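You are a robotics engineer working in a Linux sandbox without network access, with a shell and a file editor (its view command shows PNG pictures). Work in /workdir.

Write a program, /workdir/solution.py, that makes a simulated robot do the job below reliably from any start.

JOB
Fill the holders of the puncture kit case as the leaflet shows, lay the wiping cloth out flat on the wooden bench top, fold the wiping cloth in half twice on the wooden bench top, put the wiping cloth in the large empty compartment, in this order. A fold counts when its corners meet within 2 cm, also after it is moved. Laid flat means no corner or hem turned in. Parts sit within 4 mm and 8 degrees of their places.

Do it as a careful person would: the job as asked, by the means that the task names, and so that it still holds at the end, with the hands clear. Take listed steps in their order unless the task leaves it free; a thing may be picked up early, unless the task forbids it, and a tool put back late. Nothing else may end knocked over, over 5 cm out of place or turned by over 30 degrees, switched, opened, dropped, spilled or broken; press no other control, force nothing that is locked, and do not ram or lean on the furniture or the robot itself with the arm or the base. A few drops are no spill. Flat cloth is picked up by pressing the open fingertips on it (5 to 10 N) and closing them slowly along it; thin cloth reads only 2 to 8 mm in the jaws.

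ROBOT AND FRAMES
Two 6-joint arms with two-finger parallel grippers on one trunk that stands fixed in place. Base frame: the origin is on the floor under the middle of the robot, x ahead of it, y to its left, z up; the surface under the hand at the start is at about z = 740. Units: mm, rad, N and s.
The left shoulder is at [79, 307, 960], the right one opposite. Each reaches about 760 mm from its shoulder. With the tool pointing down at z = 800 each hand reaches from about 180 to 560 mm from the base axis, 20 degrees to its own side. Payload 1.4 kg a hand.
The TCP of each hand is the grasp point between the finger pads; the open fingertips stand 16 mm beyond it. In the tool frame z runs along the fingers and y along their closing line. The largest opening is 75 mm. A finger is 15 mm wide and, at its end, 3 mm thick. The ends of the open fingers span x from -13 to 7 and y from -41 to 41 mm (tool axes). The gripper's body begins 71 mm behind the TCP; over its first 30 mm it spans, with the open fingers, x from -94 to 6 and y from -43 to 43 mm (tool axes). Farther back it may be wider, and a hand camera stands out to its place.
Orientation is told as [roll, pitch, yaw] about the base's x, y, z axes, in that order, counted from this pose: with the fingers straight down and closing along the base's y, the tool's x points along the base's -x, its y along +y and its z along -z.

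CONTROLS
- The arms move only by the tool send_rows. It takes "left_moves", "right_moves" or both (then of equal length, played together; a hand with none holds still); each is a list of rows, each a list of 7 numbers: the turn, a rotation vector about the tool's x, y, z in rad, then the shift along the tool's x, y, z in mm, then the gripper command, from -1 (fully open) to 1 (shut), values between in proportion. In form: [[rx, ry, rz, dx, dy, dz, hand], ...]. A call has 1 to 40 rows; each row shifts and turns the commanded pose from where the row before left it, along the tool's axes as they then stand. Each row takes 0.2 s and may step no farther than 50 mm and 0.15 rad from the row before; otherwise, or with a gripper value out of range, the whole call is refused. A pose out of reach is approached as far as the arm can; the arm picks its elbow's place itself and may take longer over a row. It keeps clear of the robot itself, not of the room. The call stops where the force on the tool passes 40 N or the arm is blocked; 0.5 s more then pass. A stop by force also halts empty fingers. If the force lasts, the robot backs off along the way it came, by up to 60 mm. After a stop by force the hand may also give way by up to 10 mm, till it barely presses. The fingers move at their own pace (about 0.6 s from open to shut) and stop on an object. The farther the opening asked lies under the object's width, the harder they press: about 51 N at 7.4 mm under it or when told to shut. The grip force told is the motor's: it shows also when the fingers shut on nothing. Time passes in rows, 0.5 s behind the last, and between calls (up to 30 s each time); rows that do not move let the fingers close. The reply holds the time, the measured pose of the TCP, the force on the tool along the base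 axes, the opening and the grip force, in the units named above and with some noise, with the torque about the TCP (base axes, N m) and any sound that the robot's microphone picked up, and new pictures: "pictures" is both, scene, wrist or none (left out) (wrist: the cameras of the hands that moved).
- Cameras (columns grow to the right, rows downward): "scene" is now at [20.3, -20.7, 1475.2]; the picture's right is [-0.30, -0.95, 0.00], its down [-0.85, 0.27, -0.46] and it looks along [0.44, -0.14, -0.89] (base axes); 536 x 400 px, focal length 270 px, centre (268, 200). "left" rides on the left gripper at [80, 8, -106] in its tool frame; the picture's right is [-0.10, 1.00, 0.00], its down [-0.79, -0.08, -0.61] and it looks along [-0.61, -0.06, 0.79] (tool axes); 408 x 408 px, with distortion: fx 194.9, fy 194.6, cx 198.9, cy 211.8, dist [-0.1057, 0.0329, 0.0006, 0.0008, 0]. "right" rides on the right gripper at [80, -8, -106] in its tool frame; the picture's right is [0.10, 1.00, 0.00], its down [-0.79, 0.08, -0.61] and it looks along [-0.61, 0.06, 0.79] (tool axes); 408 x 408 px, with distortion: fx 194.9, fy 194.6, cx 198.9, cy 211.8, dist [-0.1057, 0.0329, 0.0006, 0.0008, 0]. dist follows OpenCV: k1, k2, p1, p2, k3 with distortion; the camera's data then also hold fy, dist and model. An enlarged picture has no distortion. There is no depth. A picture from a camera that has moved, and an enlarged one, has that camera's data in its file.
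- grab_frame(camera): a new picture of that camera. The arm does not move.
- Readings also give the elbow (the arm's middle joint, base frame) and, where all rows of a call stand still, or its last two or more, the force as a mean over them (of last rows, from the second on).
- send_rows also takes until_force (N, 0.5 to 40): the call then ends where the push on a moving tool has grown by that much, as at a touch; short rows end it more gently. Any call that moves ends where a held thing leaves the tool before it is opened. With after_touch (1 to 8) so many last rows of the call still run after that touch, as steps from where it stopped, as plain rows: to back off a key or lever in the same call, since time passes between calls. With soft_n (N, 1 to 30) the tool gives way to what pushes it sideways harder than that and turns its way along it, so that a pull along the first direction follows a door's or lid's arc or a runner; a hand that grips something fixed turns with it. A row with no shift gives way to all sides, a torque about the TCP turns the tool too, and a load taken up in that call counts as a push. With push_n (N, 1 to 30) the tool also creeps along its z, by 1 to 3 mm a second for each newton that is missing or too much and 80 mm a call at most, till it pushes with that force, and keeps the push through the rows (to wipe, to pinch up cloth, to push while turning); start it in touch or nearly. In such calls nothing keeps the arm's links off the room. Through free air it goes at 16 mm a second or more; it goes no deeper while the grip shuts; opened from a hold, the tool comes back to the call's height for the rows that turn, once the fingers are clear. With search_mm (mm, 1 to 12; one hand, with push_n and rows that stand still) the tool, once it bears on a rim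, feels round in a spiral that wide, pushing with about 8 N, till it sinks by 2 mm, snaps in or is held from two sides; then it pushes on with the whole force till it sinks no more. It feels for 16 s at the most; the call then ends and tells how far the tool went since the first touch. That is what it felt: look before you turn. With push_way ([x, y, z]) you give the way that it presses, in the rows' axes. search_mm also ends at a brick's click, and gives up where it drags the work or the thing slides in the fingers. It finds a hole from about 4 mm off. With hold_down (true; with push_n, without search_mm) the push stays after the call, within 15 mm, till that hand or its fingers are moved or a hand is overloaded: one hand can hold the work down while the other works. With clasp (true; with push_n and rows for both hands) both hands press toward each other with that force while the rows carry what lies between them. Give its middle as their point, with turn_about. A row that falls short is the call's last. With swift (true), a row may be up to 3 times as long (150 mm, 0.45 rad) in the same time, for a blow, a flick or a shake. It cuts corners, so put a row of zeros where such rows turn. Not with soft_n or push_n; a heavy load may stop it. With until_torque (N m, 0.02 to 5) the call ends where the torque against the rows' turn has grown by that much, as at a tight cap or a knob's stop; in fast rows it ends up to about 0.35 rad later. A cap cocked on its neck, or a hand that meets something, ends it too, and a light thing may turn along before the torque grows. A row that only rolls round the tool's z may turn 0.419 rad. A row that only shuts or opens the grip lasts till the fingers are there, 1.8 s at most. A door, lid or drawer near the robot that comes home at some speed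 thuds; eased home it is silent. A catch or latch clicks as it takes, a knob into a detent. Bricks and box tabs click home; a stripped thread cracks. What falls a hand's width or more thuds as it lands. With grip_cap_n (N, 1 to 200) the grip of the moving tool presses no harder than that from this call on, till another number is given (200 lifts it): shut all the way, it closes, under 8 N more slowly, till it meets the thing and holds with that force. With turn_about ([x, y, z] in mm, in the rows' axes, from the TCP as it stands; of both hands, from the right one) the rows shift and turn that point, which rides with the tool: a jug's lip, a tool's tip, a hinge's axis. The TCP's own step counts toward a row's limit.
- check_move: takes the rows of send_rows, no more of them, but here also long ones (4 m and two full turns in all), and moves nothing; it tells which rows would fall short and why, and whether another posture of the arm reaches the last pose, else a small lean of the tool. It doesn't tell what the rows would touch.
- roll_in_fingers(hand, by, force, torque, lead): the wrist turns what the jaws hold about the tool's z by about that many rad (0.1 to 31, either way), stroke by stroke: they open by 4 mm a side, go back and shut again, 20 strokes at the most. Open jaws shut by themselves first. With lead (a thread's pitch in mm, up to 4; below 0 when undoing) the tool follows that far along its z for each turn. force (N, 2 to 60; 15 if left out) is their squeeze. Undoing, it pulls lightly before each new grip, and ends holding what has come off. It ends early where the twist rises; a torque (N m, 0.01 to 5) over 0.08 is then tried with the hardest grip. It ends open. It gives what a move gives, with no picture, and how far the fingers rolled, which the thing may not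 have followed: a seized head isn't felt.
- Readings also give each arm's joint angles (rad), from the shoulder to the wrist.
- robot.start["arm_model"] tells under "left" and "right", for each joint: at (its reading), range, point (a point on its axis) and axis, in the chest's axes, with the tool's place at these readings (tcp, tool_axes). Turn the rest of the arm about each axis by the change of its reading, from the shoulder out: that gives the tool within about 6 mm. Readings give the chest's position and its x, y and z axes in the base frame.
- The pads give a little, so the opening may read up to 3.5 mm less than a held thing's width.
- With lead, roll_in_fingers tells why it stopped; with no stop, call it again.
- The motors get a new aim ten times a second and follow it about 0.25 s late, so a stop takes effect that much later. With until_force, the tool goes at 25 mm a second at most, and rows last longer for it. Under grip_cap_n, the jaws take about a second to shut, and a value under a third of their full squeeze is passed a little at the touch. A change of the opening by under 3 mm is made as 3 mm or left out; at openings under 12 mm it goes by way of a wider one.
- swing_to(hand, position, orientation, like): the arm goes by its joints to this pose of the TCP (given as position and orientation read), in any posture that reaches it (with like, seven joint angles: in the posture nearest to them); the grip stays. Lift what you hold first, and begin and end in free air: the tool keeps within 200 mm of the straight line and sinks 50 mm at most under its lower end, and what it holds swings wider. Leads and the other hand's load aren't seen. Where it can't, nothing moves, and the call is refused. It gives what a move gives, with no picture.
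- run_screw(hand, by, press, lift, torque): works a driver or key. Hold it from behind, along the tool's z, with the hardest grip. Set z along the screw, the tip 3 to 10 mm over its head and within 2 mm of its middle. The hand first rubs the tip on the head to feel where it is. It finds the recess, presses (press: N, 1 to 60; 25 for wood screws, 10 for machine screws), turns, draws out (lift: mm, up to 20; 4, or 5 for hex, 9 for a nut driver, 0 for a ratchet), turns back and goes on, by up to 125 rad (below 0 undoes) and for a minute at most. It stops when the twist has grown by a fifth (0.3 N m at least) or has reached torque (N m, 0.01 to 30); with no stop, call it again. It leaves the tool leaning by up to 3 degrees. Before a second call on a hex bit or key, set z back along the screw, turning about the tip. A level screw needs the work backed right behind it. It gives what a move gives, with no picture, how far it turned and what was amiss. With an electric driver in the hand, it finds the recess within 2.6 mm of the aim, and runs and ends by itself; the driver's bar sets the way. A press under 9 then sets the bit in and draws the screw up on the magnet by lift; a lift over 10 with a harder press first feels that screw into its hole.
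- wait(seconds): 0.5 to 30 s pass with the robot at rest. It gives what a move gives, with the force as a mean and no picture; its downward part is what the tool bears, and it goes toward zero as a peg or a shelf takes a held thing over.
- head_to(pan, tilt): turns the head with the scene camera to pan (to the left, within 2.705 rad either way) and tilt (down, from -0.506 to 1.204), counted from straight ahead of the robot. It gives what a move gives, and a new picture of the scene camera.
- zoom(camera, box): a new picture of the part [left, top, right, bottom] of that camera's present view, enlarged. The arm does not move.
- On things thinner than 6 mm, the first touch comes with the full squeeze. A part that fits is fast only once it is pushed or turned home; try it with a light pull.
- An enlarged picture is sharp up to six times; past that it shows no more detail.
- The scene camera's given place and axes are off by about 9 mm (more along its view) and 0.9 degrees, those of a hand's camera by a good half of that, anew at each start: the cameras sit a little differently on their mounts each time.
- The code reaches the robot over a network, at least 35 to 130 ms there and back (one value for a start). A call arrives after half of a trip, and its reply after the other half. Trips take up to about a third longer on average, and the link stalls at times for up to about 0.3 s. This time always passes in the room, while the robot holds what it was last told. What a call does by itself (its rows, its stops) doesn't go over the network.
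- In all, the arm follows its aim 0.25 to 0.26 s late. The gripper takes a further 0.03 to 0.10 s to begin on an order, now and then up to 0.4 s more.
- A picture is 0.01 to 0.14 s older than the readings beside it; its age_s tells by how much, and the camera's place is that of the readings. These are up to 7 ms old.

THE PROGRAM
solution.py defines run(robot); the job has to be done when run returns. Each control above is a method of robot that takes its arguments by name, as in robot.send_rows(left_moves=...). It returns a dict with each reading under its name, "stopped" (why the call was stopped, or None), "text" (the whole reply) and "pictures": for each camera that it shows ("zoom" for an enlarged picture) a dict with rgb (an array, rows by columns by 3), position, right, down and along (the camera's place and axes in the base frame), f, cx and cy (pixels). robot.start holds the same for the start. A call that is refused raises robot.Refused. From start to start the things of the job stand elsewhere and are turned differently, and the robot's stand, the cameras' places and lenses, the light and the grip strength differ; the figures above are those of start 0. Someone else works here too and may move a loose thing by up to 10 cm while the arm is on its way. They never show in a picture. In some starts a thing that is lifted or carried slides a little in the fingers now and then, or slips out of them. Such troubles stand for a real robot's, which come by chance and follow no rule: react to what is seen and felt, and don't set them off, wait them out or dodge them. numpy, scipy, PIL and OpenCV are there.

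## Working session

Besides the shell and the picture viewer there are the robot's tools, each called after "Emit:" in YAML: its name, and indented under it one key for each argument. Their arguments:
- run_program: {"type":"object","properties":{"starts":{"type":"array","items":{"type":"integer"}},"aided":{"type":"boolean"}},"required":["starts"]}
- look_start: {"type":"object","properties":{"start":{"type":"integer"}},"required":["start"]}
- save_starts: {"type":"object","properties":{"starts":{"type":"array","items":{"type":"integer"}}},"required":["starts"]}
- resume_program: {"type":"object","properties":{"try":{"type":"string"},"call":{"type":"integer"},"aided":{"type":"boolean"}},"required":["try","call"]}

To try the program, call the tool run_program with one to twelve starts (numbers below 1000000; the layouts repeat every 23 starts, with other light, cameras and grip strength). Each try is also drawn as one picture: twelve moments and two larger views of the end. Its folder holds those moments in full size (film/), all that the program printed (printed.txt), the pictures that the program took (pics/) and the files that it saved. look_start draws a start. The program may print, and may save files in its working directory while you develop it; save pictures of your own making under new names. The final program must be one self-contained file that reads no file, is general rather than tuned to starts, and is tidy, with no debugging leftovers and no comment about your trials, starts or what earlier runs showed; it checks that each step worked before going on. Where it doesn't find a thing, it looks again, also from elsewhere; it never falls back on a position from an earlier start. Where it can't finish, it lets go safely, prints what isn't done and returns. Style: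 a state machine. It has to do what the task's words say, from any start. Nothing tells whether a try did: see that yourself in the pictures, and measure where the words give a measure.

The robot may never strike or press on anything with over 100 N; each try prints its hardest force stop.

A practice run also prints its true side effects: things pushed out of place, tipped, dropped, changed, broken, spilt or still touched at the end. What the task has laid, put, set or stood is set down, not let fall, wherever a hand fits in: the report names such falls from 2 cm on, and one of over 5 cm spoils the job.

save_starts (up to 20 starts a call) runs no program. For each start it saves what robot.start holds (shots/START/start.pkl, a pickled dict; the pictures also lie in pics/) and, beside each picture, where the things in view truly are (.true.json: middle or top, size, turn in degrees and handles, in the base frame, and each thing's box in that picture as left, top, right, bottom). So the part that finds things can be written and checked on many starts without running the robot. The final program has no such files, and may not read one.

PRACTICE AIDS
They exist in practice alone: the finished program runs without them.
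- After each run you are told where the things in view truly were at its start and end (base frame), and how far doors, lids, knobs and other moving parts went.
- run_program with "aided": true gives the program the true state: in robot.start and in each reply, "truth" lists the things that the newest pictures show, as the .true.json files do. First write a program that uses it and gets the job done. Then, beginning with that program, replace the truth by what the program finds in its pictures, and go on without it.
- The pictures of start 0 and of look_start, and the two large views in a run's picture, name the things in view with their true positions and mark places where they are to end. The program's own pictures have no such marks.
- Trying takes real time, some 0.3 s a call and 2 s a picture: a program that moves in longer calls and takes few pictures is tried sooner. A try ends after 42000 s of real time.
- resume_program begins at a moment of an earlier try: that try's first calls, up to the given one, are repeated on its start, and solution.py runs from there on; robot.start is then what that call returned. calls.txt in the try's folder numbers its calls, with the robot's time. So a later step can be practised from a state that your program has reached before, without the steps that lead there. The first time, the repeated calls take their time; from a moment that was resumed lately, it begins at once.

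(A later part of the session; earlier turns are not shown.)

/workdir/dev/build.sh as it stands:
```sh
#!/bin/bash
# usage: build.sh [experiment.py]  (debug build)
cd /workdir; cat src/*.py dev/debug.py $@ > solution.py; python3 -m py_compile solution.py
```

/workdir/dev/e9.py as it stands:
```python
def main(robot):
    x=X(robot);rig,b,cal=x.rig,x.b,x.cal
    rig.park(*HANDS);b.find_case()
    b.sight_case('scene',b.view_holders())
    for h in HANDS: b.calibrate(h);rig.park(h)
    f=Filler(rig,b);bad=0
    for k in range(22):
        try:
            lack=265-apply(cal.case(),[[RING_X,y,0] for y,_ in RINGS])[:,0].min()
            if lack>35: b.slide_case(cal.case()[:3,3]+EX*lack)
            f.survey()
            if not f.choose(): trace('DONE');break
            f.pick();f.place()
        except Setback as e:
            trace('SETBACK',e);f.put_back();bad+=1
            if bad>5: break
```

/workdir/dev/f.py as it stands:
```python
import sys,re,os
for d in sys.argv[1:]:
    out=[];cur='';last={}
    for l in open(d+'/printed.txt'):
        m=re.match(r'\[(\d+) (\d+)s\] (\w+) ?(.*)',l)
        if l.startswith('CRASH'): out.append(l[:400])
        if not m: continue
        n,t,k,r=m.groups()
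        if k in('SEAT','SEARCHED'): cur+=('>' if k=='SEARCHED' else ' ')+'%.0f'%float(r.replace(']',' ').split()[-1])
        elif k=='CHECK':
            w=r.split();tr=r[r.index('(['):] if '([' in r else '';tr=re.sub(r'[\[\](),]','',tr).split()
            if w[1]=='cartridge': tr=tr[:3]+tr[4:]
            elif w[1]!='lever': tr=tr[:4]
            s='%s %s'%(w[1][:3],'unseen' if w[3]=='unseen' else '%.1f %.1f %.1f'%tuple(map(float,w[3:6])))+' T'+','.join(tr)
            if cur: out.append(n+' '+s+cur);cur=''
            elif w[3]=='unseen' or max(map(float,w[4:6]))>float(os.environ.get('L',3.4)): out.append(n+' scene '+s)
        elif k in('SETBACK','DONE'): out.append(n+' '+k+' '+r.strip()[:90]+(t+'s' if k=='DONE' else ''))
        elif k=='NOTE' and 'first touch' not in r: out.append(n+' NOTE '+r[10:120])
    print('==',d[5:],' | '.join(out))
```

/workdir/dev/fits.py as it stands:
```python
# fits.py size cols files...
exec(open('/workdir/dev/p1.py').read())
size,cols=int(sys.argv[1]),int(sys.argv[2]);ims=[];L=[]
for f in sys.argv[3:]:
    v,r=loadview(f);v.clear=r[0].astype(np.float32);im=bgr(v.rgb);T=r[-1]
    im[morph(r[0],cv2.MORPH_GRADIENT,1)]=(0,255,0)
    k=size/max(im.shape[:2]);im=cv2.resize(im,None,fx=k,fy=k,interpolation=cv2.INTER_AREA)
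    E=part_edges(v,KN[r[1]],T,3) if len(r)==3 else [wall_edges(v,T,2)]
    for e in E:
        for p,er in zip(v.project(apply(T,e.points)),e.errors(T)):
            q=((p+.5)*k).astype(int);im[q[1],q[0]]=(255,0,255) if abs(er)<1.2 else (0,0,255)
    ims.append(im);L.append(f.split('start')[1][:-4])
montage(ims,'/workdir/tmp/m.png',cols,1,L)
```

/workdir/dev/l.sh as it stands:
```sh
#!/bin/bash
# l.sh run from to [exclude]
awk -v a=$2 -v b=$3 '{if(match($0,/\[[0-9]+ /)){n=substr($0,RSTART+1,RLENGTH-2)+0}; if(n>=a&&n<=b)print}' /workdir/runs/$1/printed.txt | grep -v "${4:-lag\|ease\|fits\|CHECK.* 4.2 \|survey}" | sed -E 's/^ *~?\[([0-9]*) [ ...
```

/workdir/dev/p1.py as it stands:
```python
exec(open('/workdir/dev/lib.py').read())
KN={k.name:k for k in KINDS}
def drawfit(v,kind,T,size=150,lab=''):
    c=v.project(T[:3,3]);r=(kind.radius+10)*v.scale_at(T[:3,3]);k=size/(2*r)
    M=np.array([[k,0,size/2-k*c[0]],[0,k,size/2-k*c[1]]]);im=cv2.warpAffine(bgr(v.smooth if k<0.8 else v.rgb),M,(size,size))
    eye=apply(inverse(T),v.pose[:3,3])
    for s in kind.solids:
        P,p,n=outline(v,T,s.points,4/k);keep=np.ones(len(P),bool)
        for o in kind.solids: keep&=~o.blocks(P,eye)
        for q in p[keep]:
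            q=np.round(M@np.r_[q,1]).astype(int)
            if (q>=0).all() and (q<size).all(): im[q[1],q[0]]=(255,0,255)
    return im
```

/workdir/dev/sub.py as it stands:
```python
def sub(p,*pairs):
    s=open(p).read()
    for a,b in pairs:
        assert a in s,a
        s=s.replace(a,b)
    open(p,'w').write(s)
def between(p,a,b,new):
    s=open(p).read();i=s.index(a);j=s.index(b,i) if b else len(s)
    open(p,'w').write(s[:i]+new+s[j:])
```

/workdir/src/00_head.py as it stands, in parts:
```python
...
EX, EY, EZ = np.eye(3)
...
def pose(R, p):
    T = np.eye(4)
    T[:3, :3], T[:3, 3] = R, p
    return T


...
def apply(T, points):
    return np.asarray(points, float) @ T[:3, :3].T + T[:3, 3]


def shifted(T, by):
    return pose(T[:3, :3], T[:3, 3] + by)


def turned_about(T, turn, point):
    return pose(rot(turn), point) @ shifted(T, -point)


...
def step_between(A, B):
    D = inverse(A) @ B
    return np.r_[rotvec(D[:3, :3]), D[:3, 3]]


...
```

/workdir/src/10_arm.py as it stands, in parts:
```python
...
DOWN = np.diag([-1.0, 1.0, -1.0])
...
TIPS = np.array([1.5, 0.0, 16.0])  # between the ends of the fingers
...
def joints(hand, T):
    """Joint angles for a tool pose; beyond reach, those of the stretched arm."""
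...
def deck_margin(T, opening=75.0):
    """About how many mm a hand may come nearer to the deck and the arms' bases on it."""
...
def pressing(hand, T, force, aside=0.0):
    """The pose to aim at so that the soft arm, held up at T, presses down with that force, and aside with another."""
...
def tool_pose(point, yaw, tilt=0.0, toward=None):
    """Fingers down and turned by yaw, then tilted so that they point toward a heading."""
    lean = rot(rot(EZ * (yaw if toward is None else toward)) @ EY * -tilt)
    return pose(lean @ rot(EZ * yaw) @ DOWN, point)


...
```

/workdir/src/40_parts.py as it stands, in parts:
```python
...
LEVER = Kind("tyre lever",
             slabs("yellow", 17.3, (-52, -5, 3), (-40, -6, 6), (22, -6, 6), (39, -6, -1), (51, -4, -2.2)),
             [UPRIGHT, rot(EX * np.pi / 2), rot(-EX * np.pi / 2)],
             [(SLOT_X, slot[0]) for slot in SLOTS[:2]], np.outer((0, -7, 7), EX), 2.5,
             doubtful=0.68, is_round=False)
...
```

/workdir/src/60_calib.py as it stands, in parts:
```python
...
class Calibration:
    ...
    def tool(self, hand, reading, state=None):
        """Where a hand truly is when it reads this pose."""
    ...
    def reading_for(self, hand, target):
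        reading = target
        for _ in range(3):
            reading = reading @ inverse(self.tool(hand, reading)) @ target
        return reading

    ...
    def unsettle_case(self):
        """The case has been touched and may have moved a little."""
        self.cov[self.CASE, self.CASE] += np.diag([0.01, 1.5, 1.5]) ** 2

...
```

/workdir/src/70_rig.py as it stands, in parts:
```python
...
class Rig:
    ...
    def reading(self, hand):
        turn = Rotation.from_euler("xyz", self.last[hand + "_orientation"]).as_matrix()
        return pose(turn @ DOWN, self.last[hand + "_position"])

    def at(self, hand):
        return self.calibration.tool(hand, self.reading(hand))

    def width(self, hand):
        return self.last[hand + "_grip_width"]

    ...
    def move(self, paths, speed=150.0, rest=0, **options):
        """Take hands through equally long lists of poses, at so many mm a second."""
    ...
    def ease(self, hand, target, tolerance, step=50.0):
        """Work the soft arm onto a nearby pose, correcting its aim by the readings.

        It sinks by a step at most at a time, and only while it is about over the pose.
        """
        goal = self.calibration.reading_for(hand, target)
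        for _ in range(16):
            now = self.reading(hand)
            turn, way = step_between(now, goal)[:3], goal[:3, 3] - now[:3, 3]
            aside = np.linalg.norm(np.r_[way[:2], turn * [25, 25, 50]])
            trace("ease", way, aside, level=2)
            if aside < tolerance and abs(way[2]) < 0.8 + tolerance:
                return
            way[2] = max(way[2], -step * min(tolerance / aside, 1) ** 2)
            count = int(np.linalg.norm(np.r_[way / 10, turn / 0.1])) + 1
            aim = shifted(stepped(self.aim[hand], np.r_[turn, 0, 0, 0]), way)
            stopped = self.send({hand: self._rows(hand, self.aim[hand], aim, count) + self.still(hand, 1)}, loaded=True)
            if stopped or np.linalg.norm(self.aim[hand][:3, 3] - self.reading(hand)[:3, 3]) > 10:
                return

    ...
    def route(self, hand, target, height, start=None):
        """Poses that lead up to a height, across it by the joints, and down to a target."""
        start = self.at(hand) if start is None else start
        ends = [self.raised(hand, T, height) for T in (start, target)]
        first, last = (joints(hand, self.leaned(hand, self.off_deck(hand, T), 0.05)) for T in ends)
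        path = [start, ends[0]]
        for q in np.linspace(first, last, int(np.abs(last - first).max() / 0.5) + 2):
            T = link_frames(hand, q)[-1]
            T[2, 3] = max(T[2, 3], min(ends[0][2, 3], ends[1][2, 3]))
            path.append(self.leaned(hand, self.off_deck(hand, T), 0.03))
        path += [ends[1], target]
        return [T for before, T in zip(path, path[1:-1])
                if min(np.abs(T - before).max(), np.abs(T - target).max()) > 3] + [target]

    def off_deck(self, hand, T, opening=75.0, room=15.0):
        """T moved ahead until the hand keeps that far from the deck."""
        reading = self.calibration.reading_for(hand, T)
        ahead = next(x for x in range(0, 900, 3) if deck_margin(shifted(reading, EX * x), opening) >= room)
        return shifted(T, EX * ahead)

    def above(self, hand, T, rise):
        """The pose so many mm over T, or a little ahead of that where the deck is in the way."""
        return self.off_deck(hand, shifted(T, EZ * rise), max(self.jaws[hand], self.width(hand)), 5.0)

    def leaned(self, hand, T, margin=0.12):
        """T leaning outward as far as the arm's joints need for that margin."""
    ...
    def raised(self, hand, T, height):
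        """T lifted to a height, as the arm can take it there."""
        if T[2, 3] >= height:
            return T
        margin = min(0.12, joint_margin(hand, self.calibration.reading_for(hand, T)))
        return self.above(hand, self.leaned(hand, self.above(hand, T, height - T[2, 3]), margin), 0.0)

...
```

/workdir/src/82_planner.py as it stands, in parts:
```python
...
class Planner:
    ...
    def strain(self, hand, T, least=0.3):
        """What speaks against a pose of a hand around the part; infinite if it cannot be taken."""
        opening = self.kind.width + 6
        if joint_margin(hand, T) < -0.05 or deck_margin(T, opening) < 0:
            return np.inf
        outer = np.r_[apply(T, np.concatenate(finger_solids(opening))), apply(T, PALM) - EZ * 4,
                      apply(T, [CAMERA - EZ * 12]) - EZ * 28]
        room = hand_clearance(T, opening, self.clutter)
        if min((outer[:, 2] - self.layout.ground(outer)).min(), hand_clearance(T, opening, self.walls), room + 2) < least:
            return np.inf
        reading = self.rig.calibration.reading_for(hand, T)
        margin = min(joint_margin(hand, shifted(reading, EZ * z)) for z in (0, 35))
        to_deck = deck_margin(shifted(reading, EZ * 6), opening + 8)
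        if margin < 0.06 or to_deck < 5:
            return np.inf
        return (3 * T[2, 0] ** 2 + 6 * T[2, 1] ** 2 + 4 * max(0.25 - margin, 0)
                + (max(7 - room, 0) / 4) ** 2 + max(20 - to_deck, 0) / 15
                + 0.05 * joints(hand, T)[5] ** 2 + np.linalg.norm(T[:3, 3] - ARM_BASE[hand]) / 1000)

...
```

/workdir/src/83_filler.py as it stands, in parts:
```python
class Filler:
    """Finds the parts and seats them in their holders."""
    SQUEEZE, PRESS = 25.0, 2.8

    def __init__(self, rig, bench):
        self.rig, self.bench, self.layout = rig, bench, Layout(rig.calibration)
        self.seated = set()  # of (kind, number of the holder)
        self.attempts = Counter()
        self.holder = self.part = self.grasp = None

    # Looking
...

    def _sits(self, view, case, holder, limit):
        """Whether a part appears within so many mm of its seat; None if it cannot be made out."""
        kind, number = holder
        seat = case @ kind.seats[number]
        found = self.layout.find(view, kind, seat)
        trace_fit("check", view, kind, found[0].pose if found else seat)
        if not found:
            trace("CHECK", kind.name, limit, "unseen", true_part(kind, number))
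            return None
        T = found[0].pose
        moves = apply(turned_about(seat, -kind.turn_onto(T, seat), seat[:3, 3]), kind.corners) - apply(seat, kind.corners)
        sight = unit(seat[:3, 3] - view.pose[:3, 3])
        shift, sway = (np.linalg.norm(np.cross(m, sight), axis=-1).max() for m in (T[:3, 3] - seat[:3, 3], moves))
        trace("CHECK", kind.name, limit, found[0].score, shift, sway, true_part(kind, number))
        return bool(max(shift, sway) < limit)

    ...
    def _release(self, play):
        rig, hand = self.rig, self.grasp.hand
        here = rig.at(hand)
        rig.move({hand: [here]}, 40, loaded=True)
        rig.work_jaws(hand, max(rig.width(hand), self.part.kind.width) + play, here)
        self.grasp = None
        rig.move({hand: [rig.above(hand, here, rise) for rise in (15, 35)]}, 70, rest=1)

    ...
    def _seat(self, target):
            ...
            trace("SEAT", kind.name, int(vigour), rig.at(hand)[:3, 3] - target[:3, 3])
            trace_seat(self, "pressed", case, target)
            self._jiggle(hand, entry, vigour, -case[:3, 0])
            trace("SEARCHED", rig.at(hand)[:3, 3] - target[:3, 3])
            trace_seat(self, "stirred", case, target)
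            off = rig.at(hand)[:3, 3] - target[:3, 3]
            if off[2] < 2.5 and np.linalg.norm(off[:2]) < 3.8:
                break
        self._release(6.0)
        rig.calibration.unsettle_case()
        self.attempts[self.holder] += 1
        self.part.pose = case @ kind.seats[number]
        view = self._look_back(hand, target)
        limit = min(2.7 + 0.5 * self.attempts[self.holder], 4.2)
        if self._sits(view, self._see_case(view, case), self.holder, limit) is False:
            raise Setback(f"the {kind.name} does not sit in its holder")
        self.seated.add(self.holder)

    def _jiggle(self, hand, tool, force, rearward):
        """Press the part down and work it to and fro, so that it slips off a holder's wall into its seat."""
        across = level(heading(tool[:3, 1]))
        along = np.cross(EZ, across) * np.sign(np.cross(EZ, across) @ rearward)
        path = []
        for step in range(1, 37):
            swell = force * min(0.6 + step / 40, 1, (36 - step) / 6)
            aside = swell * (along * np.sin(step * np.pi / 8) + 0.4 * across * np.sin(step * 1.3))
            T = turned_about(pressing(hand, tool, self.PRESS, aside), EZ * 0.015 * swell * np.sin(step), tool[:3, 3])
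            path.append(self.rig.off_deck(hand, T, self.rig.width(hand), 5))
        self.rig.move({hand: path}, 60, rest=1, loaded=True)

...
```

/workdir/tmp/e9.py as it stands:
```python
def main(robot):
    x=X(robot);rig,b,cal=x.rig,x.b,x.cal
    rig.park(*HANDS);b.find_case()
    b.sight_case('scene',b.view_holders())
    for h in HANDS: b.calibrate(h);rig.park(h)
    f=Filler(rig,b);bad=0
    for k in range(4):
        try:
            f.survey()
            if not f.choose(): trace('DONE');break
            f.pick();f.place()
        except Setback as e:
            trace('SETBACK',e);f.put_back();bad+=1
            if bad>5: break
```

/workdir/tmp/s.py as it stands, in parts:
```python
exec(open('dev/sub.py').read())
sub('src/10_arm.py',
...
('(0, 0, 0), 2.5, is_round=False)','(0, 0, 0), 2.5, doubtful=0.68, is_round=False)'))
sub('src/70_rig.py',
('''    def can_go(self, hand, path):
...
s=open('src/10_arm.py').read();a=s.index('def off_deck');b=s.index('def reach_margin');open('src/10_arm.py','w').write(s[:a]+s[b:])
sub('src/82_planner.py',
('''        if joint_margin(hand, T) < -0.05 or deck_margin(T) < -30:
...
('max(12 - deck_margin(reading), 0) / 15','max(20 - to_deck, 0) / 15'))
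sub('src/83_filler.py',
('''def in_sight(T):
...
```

```bash
cd /workdir && cat > tmp/e.py <<'E'
def run(robot):
    h='right';st=robot.wait(seconds=0.5)
    T=pose(Rotation.from_euler("xyz", st[h+"_orientation"]).as_matrix()@DOWN,st[h+'_position']);w=st[h+'_grip_width']
    print(T[:3,3],st[h+'_orientation'],w,deck_margin(T,w),joints(h,T))
    import re
    for jaw in (w,30.):
      for y in (T[1,3],-100,-200):
        for tilt in (-0.3,-0.5):
          o=[]
          for z in (830,800,775,760):
            A=[T,shifted(T,EX*80),tool_pose([270,y,z],0,tilt)]+[tool_pose([x,y,z],0,tilt) for x in range(220,110,-3)]
            rows=[[float(v) for v in step_between(a,b)]+[1-jaw/37.5] for a,b in zip(A,A[1:])]
            t=robot.check_move(right_moves=rows)['text'];m=re.search(r'\(row (\d+): ([^)]*)',t)
            o.append((int(A[int(m.group(1))][0,3]),int(deck_margin(A[int(m.group(1))],jaw)),m.group(2)[-10:]) if m else None)
          print(int(jaw),int(y),tilt,o)
    print(' '*2500)
E
dev/build.sh tmp/e.py; grep -n "^\[25[2-6] " runs/034_start21/printed.txt | cut -c1-330
```

```text
486:[252 375s] look patch tin 0.81 [ 2.25 -0.56  2.32] [-0. -0.  0.] 0.0
487:[252 375s] GRASP patch tin right 2.4 yaw 0.0 tilt -0.3 sway 0.0
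491:[255 379s] NOTE send_rows {'right hand out of reach, approached as far as the arm can': "row 1 (row 1: the arm would meet the robot's body; short by 5.0 mm and 0.0 rad)"}
494:[256 380s] NOTE send_rows {'right hand out of reach, approached as far as the arm can': "row 1 (row 1: the arm would meet the robot's body; short by 4.0 mm and 0.0 rad)"}
```

Emit:
resume_program:
  try: "034_start21"
  call: 254

```text
start 21: the program ran to its end; ended at 386 s after 49 calls; force stops 0; side effects: none; picture: runs/035_start21/film.png
truly, at the start (base frame, mm): puncture kit case middle [356.0, -215.0, 751.0], turned -87.0 degrees; tyre lever middle [309.0, 179.0, 754.0], turned 17.0 degrees; tyre lever middle [309.0, 54.0, 755.0], turned -95.0 degrees; gas cartridge middle [313.0, 97.0, 760.0], turned -95.0 degrees; gas cartridge middle [338.0, 3.0, 760.0], turned -101.0 degrees; patch tin middle [177.0, 26.0, 760.0], turned -95.0 degrees; spoke key middle [198.0, 103.0, 757.0], turned 41.0 degrees; glue bottle middle [225.0, 152.0, 775.0], turned -173.0 degrees; wiping cloth middle [576.0, 206.0, 759.0], its own corners [[622.0, 229.0, 741.0], [639.0, 157.0, 741.0], [488.0, 156.0, 744.0], [541.0, 276.0, 692.0]], 26% lying open; wooden bench top top [540.0, -350.0, 740.0], turned -90.0 degrees; large empty compartment top [452.0, -210.0, 744.0], turned -87.0 degrees; puncture parts board middle [251.0, 80.0, 746.0], turned -95.0 degrees
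truly, at the end (base frame, mm): puncture kit case middle [413.0, -213.0, 751.0], turned -87.0 degrees; tyre lever middle [346.0, -195.0, 750.0], turned -87.0 degrees; tyre lever middle [344.0, -149.0, 750.0], turned -86.0 degrees; gas cartridge middle [348.0, -241.0, 755.0], turned -86.0 degrees; gas cartridge middle [352.0, -286.0, 755.0], turned -87.0 degrees; patch tin middle [177.0, 26.0, 760.0], turned -95.0 degrees; spoke key middle [198.0, 103.0, 757.0], turned 41.0 degrees; glue bottle middle [225.0, 152.0, 775.0], turned -173.0 degrees; wiping cloth middle [576.0, 206.0, 759.0], its own corners [[622.0, 229.0, 741.0], [639.0, 157.0, 741.0], [488.0, 156.0, 744.0], [541.0, 276.0, 692.0]], 26% lying open; wooden bench top top [540.0, -350.0, 740.0], turned -90.0 degrees; large empty compartment top [508.0, -207.0, 744.0], turned -87.0 degrees; puncture parts board middle [251.0, 81.0, 746.0], turned -95.0 degrees; torch middle [389.0, 644.0, 970.0], turned 1.0 degrees
```

```bash
cd /workdir && cut -c1-200 runs/035*/printed.txt | head -14
```

```text
[180.7  37.4 808.9] [0.042, 0.285, -0.016] 60.1 8.46508347899649 [1.   0.68 0.13 0.88 0.26 1.01]
60 37 -0.3 [(172, 0, ' from here'), (169, 0, ' from here'), (163, 2, ' from here'), (157, 0, ' from here')]
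60 37 -0.5 [(175, 0, ' from here'), (169, 0, ' from here'), (157, 0, ' from here'), (148, -2, ' from here')]
60 -100 -0.3 [(172, 0, ' from here'), (169, 0, ' from here'), (163, 2, ' from here'), (157, 0, ' from here')]
60 -100 -0.5 [(175, 0, ' from here'), (172, 1, ' from here'), (157, 0, ' from here'), (148, -2, ' from here')]
60 -200 -0.3 [(175, 3, ' from here'), (169, 0, ' from here'), (163, 2, ' from here'), (157, 0, ' from here')]
60 -200 -0.5 [(175, 0, ' from here'), (172, 1, ' from here'), (157, 0, ' from here'), (148, -2, ' from here')]
30 37 -0.3 [(172, 0, ' from here'), (169, 0, ' from here'), (163, 2, ' from here'), (157, 0, ' from here')]
30 37 -0.5 [(175, 0, ' from here'), (169, 0, ' from here'), (157, 0, ' from here'), (148, -2, ' from here')]
30 -100 -0.3 [(172, 0, ' from here'), (169, 0, ' from here'), (163, 2, ' from here'), (157, 0, ' from here')]
30 -100 -0.5 [(175, 0, ' from here'), (172, 1, ' from here'), (157, 0, ' from here'), (148, -2, ' from here')]
30 -200 -0.3 [(175, 3, ' from here'), (169, 0, ' from here'), (163, 2, ' from here'), (157, 0, ' from here')]
30 -200 -0.5 [(175, 0, ' from here'), (172, 1, ' from here'), (157, 0, ' from here'), (148, -2, ' from here')]
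                                                                                                                                                                                                        
```

```bash
cd /workdir && cat > tmp/ed.py <<'E'
exec(open('dev/sub.py').read())
sub('src/70_rig.py',
('max(self.jaws[hand], self.width(hand)), 5.0)','max(self.jaws[hand], self.width(hand)), min(5 + rise / 2, 12))'),
('''        return self.above(hand, self.leaned(hand, self.above(hand, T, height - T[2, 3]), margin), 0.0)''',
 '''        leaning = self.leaned(hand, self.above(hand, T, height - T[2, 3]), margin)
        return self.above(hand, pose(leaning[:3, :3], T[:3, 3]), height - T[2, 3])'''),
('''        goal = self.calibration.reading_for(hand, target)
        for _ in range(16):
            now = self.reading(hand)
''','''        for _ in range(16):
            over = self.above(hand, target, max(self.at(hand)[2, 3] - target[2, 3], 0))
            goal = self.calibration.reading_for(hand, shifted(target, EX * (over - target)[0, 3]))
            now = self.reading(hand)
'''),
('path = [start, ends[0]]','path = [start, self.off_deck(hand, start, self.width(hand), 10.0), ends[0]]'))
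sub('src/82_planner.py',('to_deck = deck_margin(shifted(reading, EZ * 6), opening + 8)','to_deck = deck_margin(reading, opening + 8)'),('to_deck < 5','to_deck < 6'))
sub('src/83_filler.py',
('''    def _sits(self, view, case, holder, limit):
        """Whether a part appears within so many mm of its seat; None if it cannot be made out."""''',
'''    def _sits(self, view, case, holder, limit):
        """Whether a part appears level and within so many mm of its seat; None if it cannot be made out."""'''),
('return bool(max(shift, sway) < limit)','return bool(shift < limit and sway < (1.15 + 0.35 * self.attempts[holder] if kind is LEVER else limit))'),
('''        self._release(6.0)
        rig.calibration.unsettle_case()
        self.attempts[self.holder] += 1
''','''        self._release(6.0)
        rig.calibration.unsettle_case()
        self.attempts[self.holder] += 1
'''),
('limit = min(2.7 + 0.5 * self.attempts[self.holder], 4.2)\n        if self._sits','limit = min(3.1 + 0.4 * self.attempts[self.holder], 4.2)\n        if off[2] > 5.5 or self._sits'),
('''            T = turned_about(pressing(hand, tool, self.PRESS, aside), EZ * 0.015 * swell * np.sin(step), tool[:3, 3])
''','''            turn = 0.015 * swell * (EZ * np.sin(step) + across * np.sin(step * 1.7))
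            T = turned_about(pressing(hand, tool, self.PRESS, aside), turn, apply(tool, TIPS))
'''),
('self.rig.move({hand: path}, 60, rest=1, loaded=True)','self.rig.move({hand: path}, 60, rest=1, loaded=True, grip_cap_n=self.LOOSE)'),
('SQUEEZE, PRESS = 25.0, 2.8','SQUEEZE, LOOSE, PRESS = 25.0, 10.0, 2.8'))
E
python3 tmp/ed.py; dev/build.sh dev/x.py dev/e9.py
```

```text
(no output)
```

Emit:
run_program:
  starts: [21,20,3,4,8,11,15]
  aided: true

```text
start 21: the program ran to its end; ended at 631 s after 403 calls; force stops 0; side effects: none; picture: runs/036_start21/film.png
truly, at the start (base frame, mm): puncture kit case middle [356.0, -215.0, 751.0], turned -87.0 degrees; tyre lever middle [309.0, 179.0, 754.0], turned 17.0 degrees; tyre lever middle [309.0, 54.0, 755.0], turned -95.0 degrees; gas cartridge middle [313.0, 97.0, 760.0], turned -95.0 degrees; gas cartridge middle [338.0, 3.0, 760.0], turned -101.0 degrees; patch tin middle [177.0, 26.0, 760.0], turned -95.0 degrees; spoke key middle [198.0, 103.0, 757.0], turned 41.0 degrees; glue bottle middle [225.0, 152.0, 775.0], turned -173.0 degrees; wiping cloth middle [576.0, 206.0, 759.0], its own corners [[622.0, 229.0, 741.0], [639.0, 157.0, 741.0], [488.0, 156.0, 744.0], [541.0, 276.0, 692.0]], 26% lying open; wooden bench top top [540.0, -350.0, 740.0], turned -90.0 degrees; large empty compartment top [452.0, -210.0, 744.0], turned -87.0 degrees; puncture parts board middle [251.0, 80.0, 746.0], turned -95.0 degrees
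truly, at the end (base frame, mm): puncture kit case middle [406.0, -213.0, 751.0], turned -85.0 degrees; tyre lever middle [339.0, -197.0, 750.0], turned -85.0 degrees; tyre lever middle [335.0, -150.0, 750.0], turned -85.0 degrees; gas cartridge middle [342.0, -243.0, 755.0], turned -86.0 degrees; gas cartridge middle [345.0, -287.0, 755.0], turned -84.0 degrees; patch tin middle [244.0, -165.0, 755.0], turned -58.0 degrees; spoke key middle [160.0, 62.0, 757.0], turned 40.0 degrees; glue bottle middle [225.0, 152.0, 775.0], turned -173.0 degrees; wiping cloth middle [576.0, 206.0, 759.0], its own corners [[622.0, 229.0, 741.0], [639.0, 157.0, 741.0], [488.0, 156.0, 744.0], [541.0, 276.0, 692.0]], 26% lying open; wooden bench top top [540.0, -350.0, 740.0], turned -90.0 degrees; large empty compartment top [502.0, -205.0, 744.0], turned -85.0 degrees; torch middle [389.0, 644.0, 970.0], turned 1.0 degrees

start 20: the program ran to its end; ended at 589 s after 405 calls; force stops 0; side effects: none; picture: runs/036_start20/film.png
truly, at the start (base frame, mm): puncture kit case middle [338.0, -192.0, 751.0], turned -77.0 degrees; tyre lever middle [321.0, 177.0, 754.0], turned 158.0 degrees; tyre lever middle [251.0, 43.0, 755.0], turned -3.0 degrees; gas cartridge middle [320.0, 98.0, 760.0], turned -88.0 degrees; gas cartridge middle [358.0, 24.0, 760.0], turned 68.0 degrees; patch tin middle [193.0, 10.0, 760.0], turned -88.0 degrees; spoke key middle [245.0, 138.0, 757.0], turned -81.0 degrees; glue bottle middle [196.0, 158.0, 775.0], turned 34.0 degrees; wiping cloth middle [505.0, 158.0, 756.0], its own corners [[556.0, 178.0, 741.0], [587.0, 119.0, 741.0], [395.0, 121.0, 742.0], [466.0, 283.0, 741.0]], 30% lying open; wooden bench top top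 [540.0, -350.0, 740.0], turned -90.0 degrees; large empty compartment top [431.0, -170.0, 744.0], turned -77.0 degrees; puncture parts board middle [260.0, 74.0, 746.0], turned -88.0 degrees
truly, at the end (base frame, mm): puncture kit case middle [421.0, -193.0, 751.0], turned -75.0 degrees; tyre lever middle [352.0, -189.0, 750.0], turned -74.0 degrees; tyre lever middle [339.0, -145.0, 750.0], turned -74.0 degrees; gas cartridge middle [362.0, -234.0, 755.0], turned -75.0 degrees; gas cartridge middle [376.0, -277.0, 755.0], turned -74.0 degrees; patch tin middle [252.0, -177.0, 755.0], turned -123.0 degrees; spoke key middle [270.0, -244.0, 752.0], turned -99.0 degrees; glue bottle middle [287.0, -301.0, 770.0], turned 34.0 degrees; wiping cloth middle [505.0, 158.0, 756.0], its own corners [[556.0, 178.0, 741.0], [587.0, 119.0, 741.0], [395.0, 121.0, 742.0], [466.0, 283.0, 741.0]], 30% lying open; wooden bench top top [540.0, -350.0, 740.0], turned -90.0 degrees; large empty compartment top [513.0, -167.0, 744.0], turned -75.0 degrees; torch middle [389.0, 644.0, 970.0], turned 1.0 degrees

start 3: the program ran to its end; ended at 216 s after 140 calls; force stops 0; side effects: none; picture: runs/036_start3/film.png
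truly, at the start (base frame, mm): puncture kit case middle [405.0, 43.0, 751.0], turned -99.0 degrees; tyre lever middle [410.0, 389.0, 755.0], turned -95.0 degrees; tyre lever middle [403.0, 299.0, 755.0], turned -95.0 degrees; gas cartridge middle [254.0, 332.0, 760.0], turned -10.0 degrees; gas cartridge middle [399.0, 253.0, 760.0], turned -95.0 degrees; patch tin middle [306.0, 260.0, 760.0], turned -108.0 degrees; spoke key middle [314.0, 348.0, 757.0], turned -84.0 degrees; glue bottle middle [325.0, 407.0, 775.0], turned 8.0 degrees; wiping cloth middle [566.0, 362.0, 757.0], its own corners [[594.0, 386.0, 741.0], [639.0, 339.0, 741.0], [472.0, 297.0, 741.0], [508.0, 484.0, 741.0]], 31% lying open; wooden bench top top [590.0, -100.0, 740.0], turned -90.0 degrees; large empty compartment top [500.0, 28.0, 744.0], turned -99.0 degrees; puncture parts board middle [345.0, 326.0, 746.0], turned -95.0 degrees
truly, at the end (base frame, mm): puncture kit case middle [406.0, 43.0, 751.0], turned -99.0 degrees; tyre lever middle [410.0, 389.0, 755.0], turned -95.0 degrees; tyre lever middle [352.0, 121.0, 750.0], turned -99.0 degrees; gas cartridge middle [254.0, 332.0, 760.0], turned -10.0 degrees; gas cartridge middle [399.0, 253.0, 760.0], turned -95.0 degrees; patch tin middle [306.0, 260.0, 760.0], turned -108.0 degrees; spoke key middle [314.0, 348.0, 757.0], turned -84.0 degrees; glue bottle middle [325.0, 407.0, 775.0], turned 8.0 degrees; wiping cloth middle [566.0, 362.0, 757.0], its own corners [[594.0, 386.0, 741.0], [639.0, 339.0, 741.0], [472.0, 297.0, 741.0], [508.0, 484.0, 741.0]], 31% lying open; wooden bench top top [590.0, -100.0, 740.0], turned -90.0 degrees; large empty compartment top [500.0, 28.0, 744.0], turned -99.0 degrees; puncture parts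 board middle [345.0, 326.0, 746.0], turned -95.0 degrees

start 4: the program ran to its end; ended at 138 s after 92 calls; force stops 0; side effects: none; picture: runs/036_start4/film.png
truly, at the start (base frame, mm): puncture kit case middle [402.0, 99.0, 751.0], turned -89.0 degrees; tyre lever middle [377.0, 389.0, 755.0], turned -91.0 degrees; tyre lever middle [375.0, 299.0, 755.0], turned -91.0 degrees; gas cartridge middle [295.0, 396.0, 760.0], turned 173.0 degrees; gas cartridge middle [374.0, 252.0, 760.0], turned -91.0 degrees; patch tin middle [244.0, 263.0, 760.0], turned -91.0 degrees; spoke key middle [245.0, 333.0, 757.0], turned -91.0 degrees; glue bottle middle [247.0, 392.0, 775.0], turned -91.0 degrees; wiping cloth middle [573.0, 433.0, 753.0], its own corners [[617.0, 457.0, 744.0], [635.0, 392.0, 741.0], [452.0, 383.0, 741.0], [500.0, 545.0, 722.0]], 32% lying open; wooden bench top top [590.0, -100.0, 740.0], turned -90.0 degrees; large empty compartment top [498.0, 101.0, 744.0], turned -89.0 degrees; puncture parts board middle [315.0, 322.0, 746.0], turned -91.0 degrees
truly, at the end (base frame, mm): puncture kit case middle [402.0, 99.0, 751.0], turned -89.0 degrees; tyre lever middle [377.0, 389.0, 755.0], turned -91.0 degrees; tyre lever middle [375.0, 299.0, 755.0], turned -91.0 degrees; gas cartridge middle [295.0, 396.0, 760.0], turned 173.0 degrees; gas cartridge middle [374.0, 252.0, 760.0], turned -91.0 degrees; patch tin middle [244.0, 263.0, 760.0], turned -91.0 degrees; spoke key middle [245.0, 333.0, 757.0], turned -91.0 degrees; glue bottle middle [247.0, 392.0, 775.0], turned -91.0 degrees; wiping cloth middle [573.0, 433.0, 753.0], its own corners [[617.0, 457.0, 744.0], [635.0, 392.0, 741.0], [452.0, 383.0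, 741.0], [500.0, 545.0, 722.0]], 32% lying open; wooden bench top top [590.0, -100.0, 740.0], turned -90.0 degrees; large empty compartment top [498.0, 101.0, 744.0], turned -89.0 degrees; puncture parts board middle [315.0, 322.0, 746.0], turned -91.0 degrees

start 8: the program ran to its end; ended at 519 s after 359 calls; force stops 0; side effects: none; picture: runs/036_start8/film.png
truly, at the start (base frame, mm): puncture kit case middle [418.0, -48.0, 751.0], turned -79.0 degrees; tyre lever middle [362.0, 328.0, 752.0], turned 75.0 degrees; tyre lever middle [356.0, 201.0, 755.0], turned -89.0 degrees; gas cartridge middle [355.0, 245.0, 760.0], turned -89.0 degrees; gas cartridge middle [357.0, 155.0, 760.0], turned -89.0 degrees; patch tin middle [227.0, 160.0, 760.0], turned -89.0 degrees; spoke key middle [253.0, 217.0, 757.0], turned 157.0 degrees; glue bottle middle [225.0, 289.0, 775.0], turned -89.0 degrees; wiping cloth middle [631.0, 326.0, 756.0], its own corners [[668.0, 349.0, 741.0], [681.0, 277.0, 741.0], [528.0, 265.0, 742.0], [602.0, 439.0, 705.0]], 33% lying open; wooden bench top top [590.0, -200.0, 740.0], turned -90.0 degrees; large empty compartment top [512.0, -29.0, 744.0], turned -79.0 degrees; puncture parts board middle [296.0, 222.0, 746.0], turned -89.0 degrees
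truly, at the end (base frame, mm): puncture kit case middle [418.0, -48.0, 751.0], turned -79.0 degrees; tyre lever middle [350.0, -38.0, 750.0], turned -78.0 degrees; tyre lever middle [341.0, 7.0, 750.0], turned -78.0 degrees; gas cartridge middle [368.0, -129.0, 755.0], turned -79.0 degrees; gas cartridge middle [357.0, -84.0, 755.0], turned -79.0 degrees; patch tin middle [251.0, -19.0, 755.0], turned -118.0 degrees; spoke key middle [265.0, -89.0, 752.0], turned 106.0 degrees; glue bottle middle [277.0, -145.0, 770.0], turned -53.0 degrees; wiping cloth middle [631.0, 326.0, 756.0], its own corners [[668.0, 349.0, 741.0], [681.0, 277.0, 741.0], [528.0, 265.0, 742.0], [602.0, 439.0, 705.0]], 33% lying open; wooden bench top top [590.0, -200.0, 740.0], turned -90.0 degrees; large empty compartment top [512.0, -29.0, 744.0], turned -79.0 degrees; puncture parts board middle [296.0, 222.0, 746.0], turned -89.0 degrees

start 11: the program ran to its end; ended at 690 s after 452 calls; force stops 0; side effects: none; picture: runs/036_start11/film.png
truly, at the start (base frame, mm): puncture kit case middle [453.0, -28.0, 751.0], turned -99.0 degrees; tyre lever middle [367.0, 325.0, 754.0], turned -34.0 degrees; tyre lever middle [385.0, 202.0, 755.0], turned -93.0 degrees; gas cartridge middle [387.0, 245.0, 760.0], turned -93.0 degrees; gas cartridge middle [383.0, 155.0, 760.0], turned -93.0 degrees; patch tin middle [268.0, 177.0, 760.0], turned 42.0 degrees; spoke key middle [289.0, 240.0, 757.0], turned 93.0 degrees; glue bottle middle [291.0, 293.0, 775.0], turned -9.0 degrees; wiping cloth middle [601.0, 311.0, 757.0], its own corners [[632.0, 347.0, 745.0], [666.0, 295.0, 741.0], [518.0, 282.0, 741.0], [532.0, 416.0, 741.0]], 28% lying open; wooden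 bench top top [590.0, -200.0, 740.0], turned -90.0 degrees; large empty compartment top [547.0, -44.0, 744.0], turned -99.0 degrees; puncture parts board middle [326.0, 226.0, 746.0], turned -93.0 degrees
truly, at the end (base frame, mm): puncture kit case middle [452.0, -29.0, 751.0], turned -99.0 degrees; tyre lever middle [400.0, 49.0, 750.0], turned -99.0 degrees; tyre lever middle [390.0, 4.0, 750.0], turned -99.0 degrees; gas cartridge middle [384.0, -42.0, 755.0], turned -99.0 degrees; gas cartridge middle [375.0, -86.0, 755.0], turned -100.0 degrees; patch tin middle [307.0, 57.0, 755.0], turned 40.0 degrees; spoke key middle [295.0, -13.0, 752.0], turned 50.0 degrees; glue bottle middle [286.0, -70.0, 770.0], turned -64.0 degrees; wiping cloth middle [601.0, 311.0, 757.0], its own corners [[632.0, 347.0, 745.0], [666.0, 295.0, 741.0], [518.0, 282.0, 741.0], [532.0, 416.0, 741.0]], 28% lying open; wooden bench top top [590.0, -200.0, 740.0], turned -90.0 degrees; large empty compartment top [547.0, -44.0, 744.0], turned -99.0 degrees; puncture parts board middle [326.0, 226.0, 746.0], turned -93.0 degrees

start 15: the program ran to its end; ended at 600 s after 406 calls; force stops 0; side effects: none; picture: runs/036_start15/film.png
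truly, at the start (base frame, mm): puncture kit case middle [509.0, -108.0, 751.0], turned -105.0 degrees; tyre lever middle [374.0, 264.0, 755.0], turned 142.0 degrees; tyre lever middle [443.0, 142.0, 755.0], turned -92.0 degrees; gas cartridge middle [387.0, 181.0, 760.0], turned -98.0 degrees; gas cartridge middle [442.0, 96.0, 760.0], turned -92.0 degrees; patch tin middle [312.0, 108.0, 760.0], turned -92.0 degrees; spoke key middle [303.0, 165.0, 757.0], turned 83.0 degrees; glue bottle middle [297.0, 261.0, 775.0], turned 48.0 degrees; wiping cloth middle [696.0, 203.0, 757.0], its own corners [[736.0, 236.0, 745.0], [761.0, 156.0, 741.0], [597.0, 145.0, 743.0], [656.0, 317.0, 742.0]], 29% lying open; wooden bench top top [640.0, -250.0, 740.0], turned -90.0 degrees; large empty compartment top [602.0, -132.0, 744.0], turned -105.0 degrees; puncture parts board middle [384.0, 166.0, 746.0], turned -92.0 degrees; torch middle [489.0, 744.0, 970.0], turned 1.0 degrees
truly, at the end (base frame, mm): puncture kit case middle [503.0, -108.0, 751.0], turned -105.0 degrees; tyre lever middle [447.0, -69.0, 750.0], turned -104.0 degrees; tyre lever middle [459.0, -24.0, 750.0], turned -104.0 degrees; gas cartridge middle [434.0, -113.0, 755.0], turned -104.0 degrees; gas cartridge middle [420.0, -158.0, 755.0], turned -105.0 degrees; patch tin middle [366.0, -7.0, 755.0], turned -101.0 degrees; spoke key middle [349.0, -76.0, 752.0], turned 60.0 degrees; glue bottle middle [333.0, -132.0, 770.0], turned 87.0 degrees; wiping cloth middle [696.0, 203.0, 757.0], its own corners [[736.0, 236.0, 745.0], [761.0, 156.0, 741.0], [597.0, 145.0, 743.0], [656.0, 317.0, 742.0]], 29% lying open; wooden bench top top [640.0, -250.0, 740.0], turned -90.0 degrees; large empty compartment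 top [596.0, -133.0, 744.0], turned -105.0 degrees; puncture parts board middle [384.0, 166.0, 746.0], turned -92.0 degrees
```

```bash
cd /workdir && python3 dev/f.py runs/036*
```

```text
== 036_start11 89 lev 1.0 1.5 0.4 T3,0,0,0,0 1>-1 | 101 SETBACK the tyre lever is not where it was seen | 114 SETBACK the tyre lever is not where it was seen | 125 SETBACK the tyre lever is not where it was seen | 177 lev 1.1 0.9 0.6 T1,0,0,0,0 -1>-1 | 223 car 0.7 1.6 1.6 T1,0,0,0 -1>-1 | 271 car 0.7 1.7 1.0 T-1,1,0,-1 -1>-1 | 289 NOTE stopped in row 2 (left hand): the held thing left the tool; the commanded pose is now the measured one | 289 SETBACK a move was stopped: stopped in row 2 (left hand): the held thing left the tool; the comman | 336 tin 0.9 0.5 0.1 T1,1,0,0 -1>-2 | 357 NOTE stopped in row 8 (left hand): the held thing left the tool; the commanded pose is now the measured one | 357 SETBACK a move was stopped: stopped in row 8 (left hand): the held thing left the tool; the comman | 402 key 0.6 2.5 0.3 T1,0,0,0 6>-1 | 445 bot 0.6 2.3 1.6 T1,2,0,0 -1>-1 | 452 DONE 690s
== 036_start15 85 lev 1.0 1.2 0.7 T0,-1,0,0,1 -1>-1 | 162 lev 1.1 1.8 0.8 T1,0,0,0,1 -1>-1 | 203 car 0.8 1.3 0.5 T1,-1,0,1 -2>-3 | 266 car 0.8 3.0 0.4 T-1,0,0,0 -1>-2 1>-3 | 312 tin 0.9 1.0 0.3 T0,1,0,0 -1>-1 | 354 key 0.8 0.5 0.1 T1,0,0,0 7>-1 | 399 bot 0.8 2.4 0.9 T0,1,0,0 -2>-10 | 406 DONE 600s
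== 036_start20 101 lev 1.0 0.9 0.1 T0,-1,0,0,0 -2>-3 | 173 lev 1.1 1.2 0.2 T1,-1,0,0,1 -1>-2 | 218 car 0.8 2.9 0.2 T0,-2,0,0 -1>-2 | 260 car 0.7 0.5 1.1 T1,0,0,1 -2>-2 | 269 SETBACK the patch tin is not where it was seen | 312 tin 1.0 0.2 0.1 T-1,-2,0,0 1>-1 | 354 key 0.7 2.4 1.6 T-1,-1,0,0 -2>-2 | 361 scene key 0.6 3.5 1.5 T-1,-1,0,0 | 398 bot 0.5 0.9 0.7 T1,-2,0,0 -1>-3 | 405 DONE 588s
== 036_start21 107 lev 1.0 0.5 0.6 T1,1,0,0,0 4>0 | 158 lev 1.0 1.5 0.3 T-1,2,0,0,0 1>-2 | 198 lev 1.1 0.9 0.5 T1,0,0,0,0 -0>-0 | 248 car 0.8 2.0 0.3 T0,0,0,-1 -1>-2 | 290 car 0.8 2.8 0.4 T-1,2,0,1 -1>-1 | 349 tin 0.9 0.6 0.3 T1,1,0,0 -1>-1 | 369 SETBACK the spoke key was not gripped | 379 SETBACK there is no way to grip the spoke key | 385 SETBACK there is no way to grip the spoke key | 391 SETBACK there is no way to grip the spoke key | 397 SETBACK there is no way to grip the spoke key | 403 SETBACK there is no way to grip the spoke key
== 036_start3 86 lev 1.0 1.2 0.3 T1,0,0,0,0 -2>-2 | 95 SETBACK the tyre lever is not where it was seen | 104 SETBACK the tyre lever is not where it was seen | 113 SETBACK the tyre lever is not where it was seen | 122 SETBACK the tyre lever is not where it was seen | 131 SETBACK the tyre lever is not where it was seen | 140 SETBACK the tyre lever is not where it was seen
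== 036_start4 47 SETBACK the tyre lever is not where it was seen | 56 SETBACK the tyre lever is not where it was seen | 65 SETBACK the tyre lever is not where it was seen | 74 SETBACK the tyre lever is not where it was seen | 83 SETBACK the tyre lever is not where it was seen | 92 SETBACK the tyre lever is not where it was seen
== 036_start8 82 lev 1.0 1.5 0.4 T1,0,0,0,1 0>-0 | 132 lev 1.1 1.5 0.5 T1,0,0,0,1 1>-1 | 178 car 0.7 2.3 0.9 T1,-1,0,0 -1>-1 | 214 car 0.7 0.7 0.7 T2,-1,0,0 -3>-4 | 263 tin 0.7 0.9 0.3 T0,-1,0,0 -2>-2 | 308 key 0.8 0.5 0.2 T0,-2,0,0 2>-3 | 352 bot 0.7 0.6 1.3 T1,0,0,0 -1>-1 | 359 DONE 519s
```

```bash
cd /workdir && dev/l.sh 036_start21 158 166 | cut -c1-160; dev/l.sh 036_start21 360 379 | cut -c1-260; dev/l.sh 036_start4 40 47 | cut -c1-260; grep -h "fits tyre" runs/036_start4/printed.txt | tail -1; python3 dev/fits.py 300 4 $(ls runs/036_start4/*look.pkl | head -1) $(ls runs/036_start3/*look.pkl | tail -1) runs/036_start11/0101_look.pkl runs/036_start20/0269_look.pkl
```

```text
158 case 0.9 [0.3 0.1 0.2 0.3 0.0 -0.1]
158 CHECK tyre lever 3.5 1.0 1.4 0.3 ([-1 2 0] 0 0)
160 sight scene 0.8 0.4 [-0.0 0.0 -0.0 -0.2 0.0 0.4]
165 board 2.5 [251.9 76.8 749.]
165 case 1.0 [0.0 0.0 -0.0 0.2 -0.1 -0.0]
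369 gripped 0.0 31.8 [0.0 0.1 -1.1]
369 SETBACK the spoke key was not gripped
374 sight scene 0.7 0.1 [-0.0 0.0 -0.0 -0.1 0.0 0.2]
379 board 2.7 [251.9 76.8 749.]
379 case 1.0 [0.1 -0.0 0.0 0.4 -0.3 -0.4]
379 SETBACK there is no way to grip the spoke key
40 sight scene 1.0 0.6 [-0.0 0.1 -0.0 -0.9 -0.4 0.7]
45 board 2.7 [307.9 320.9 749.]
45 case 1.0 [-0.0 -0.0 0.0 0.2 0.2 -0.2]
47 SETBACK the tyre lever is not where it was seen
  ~[92 138s] fits tyre lever [0.58 0.64]
```

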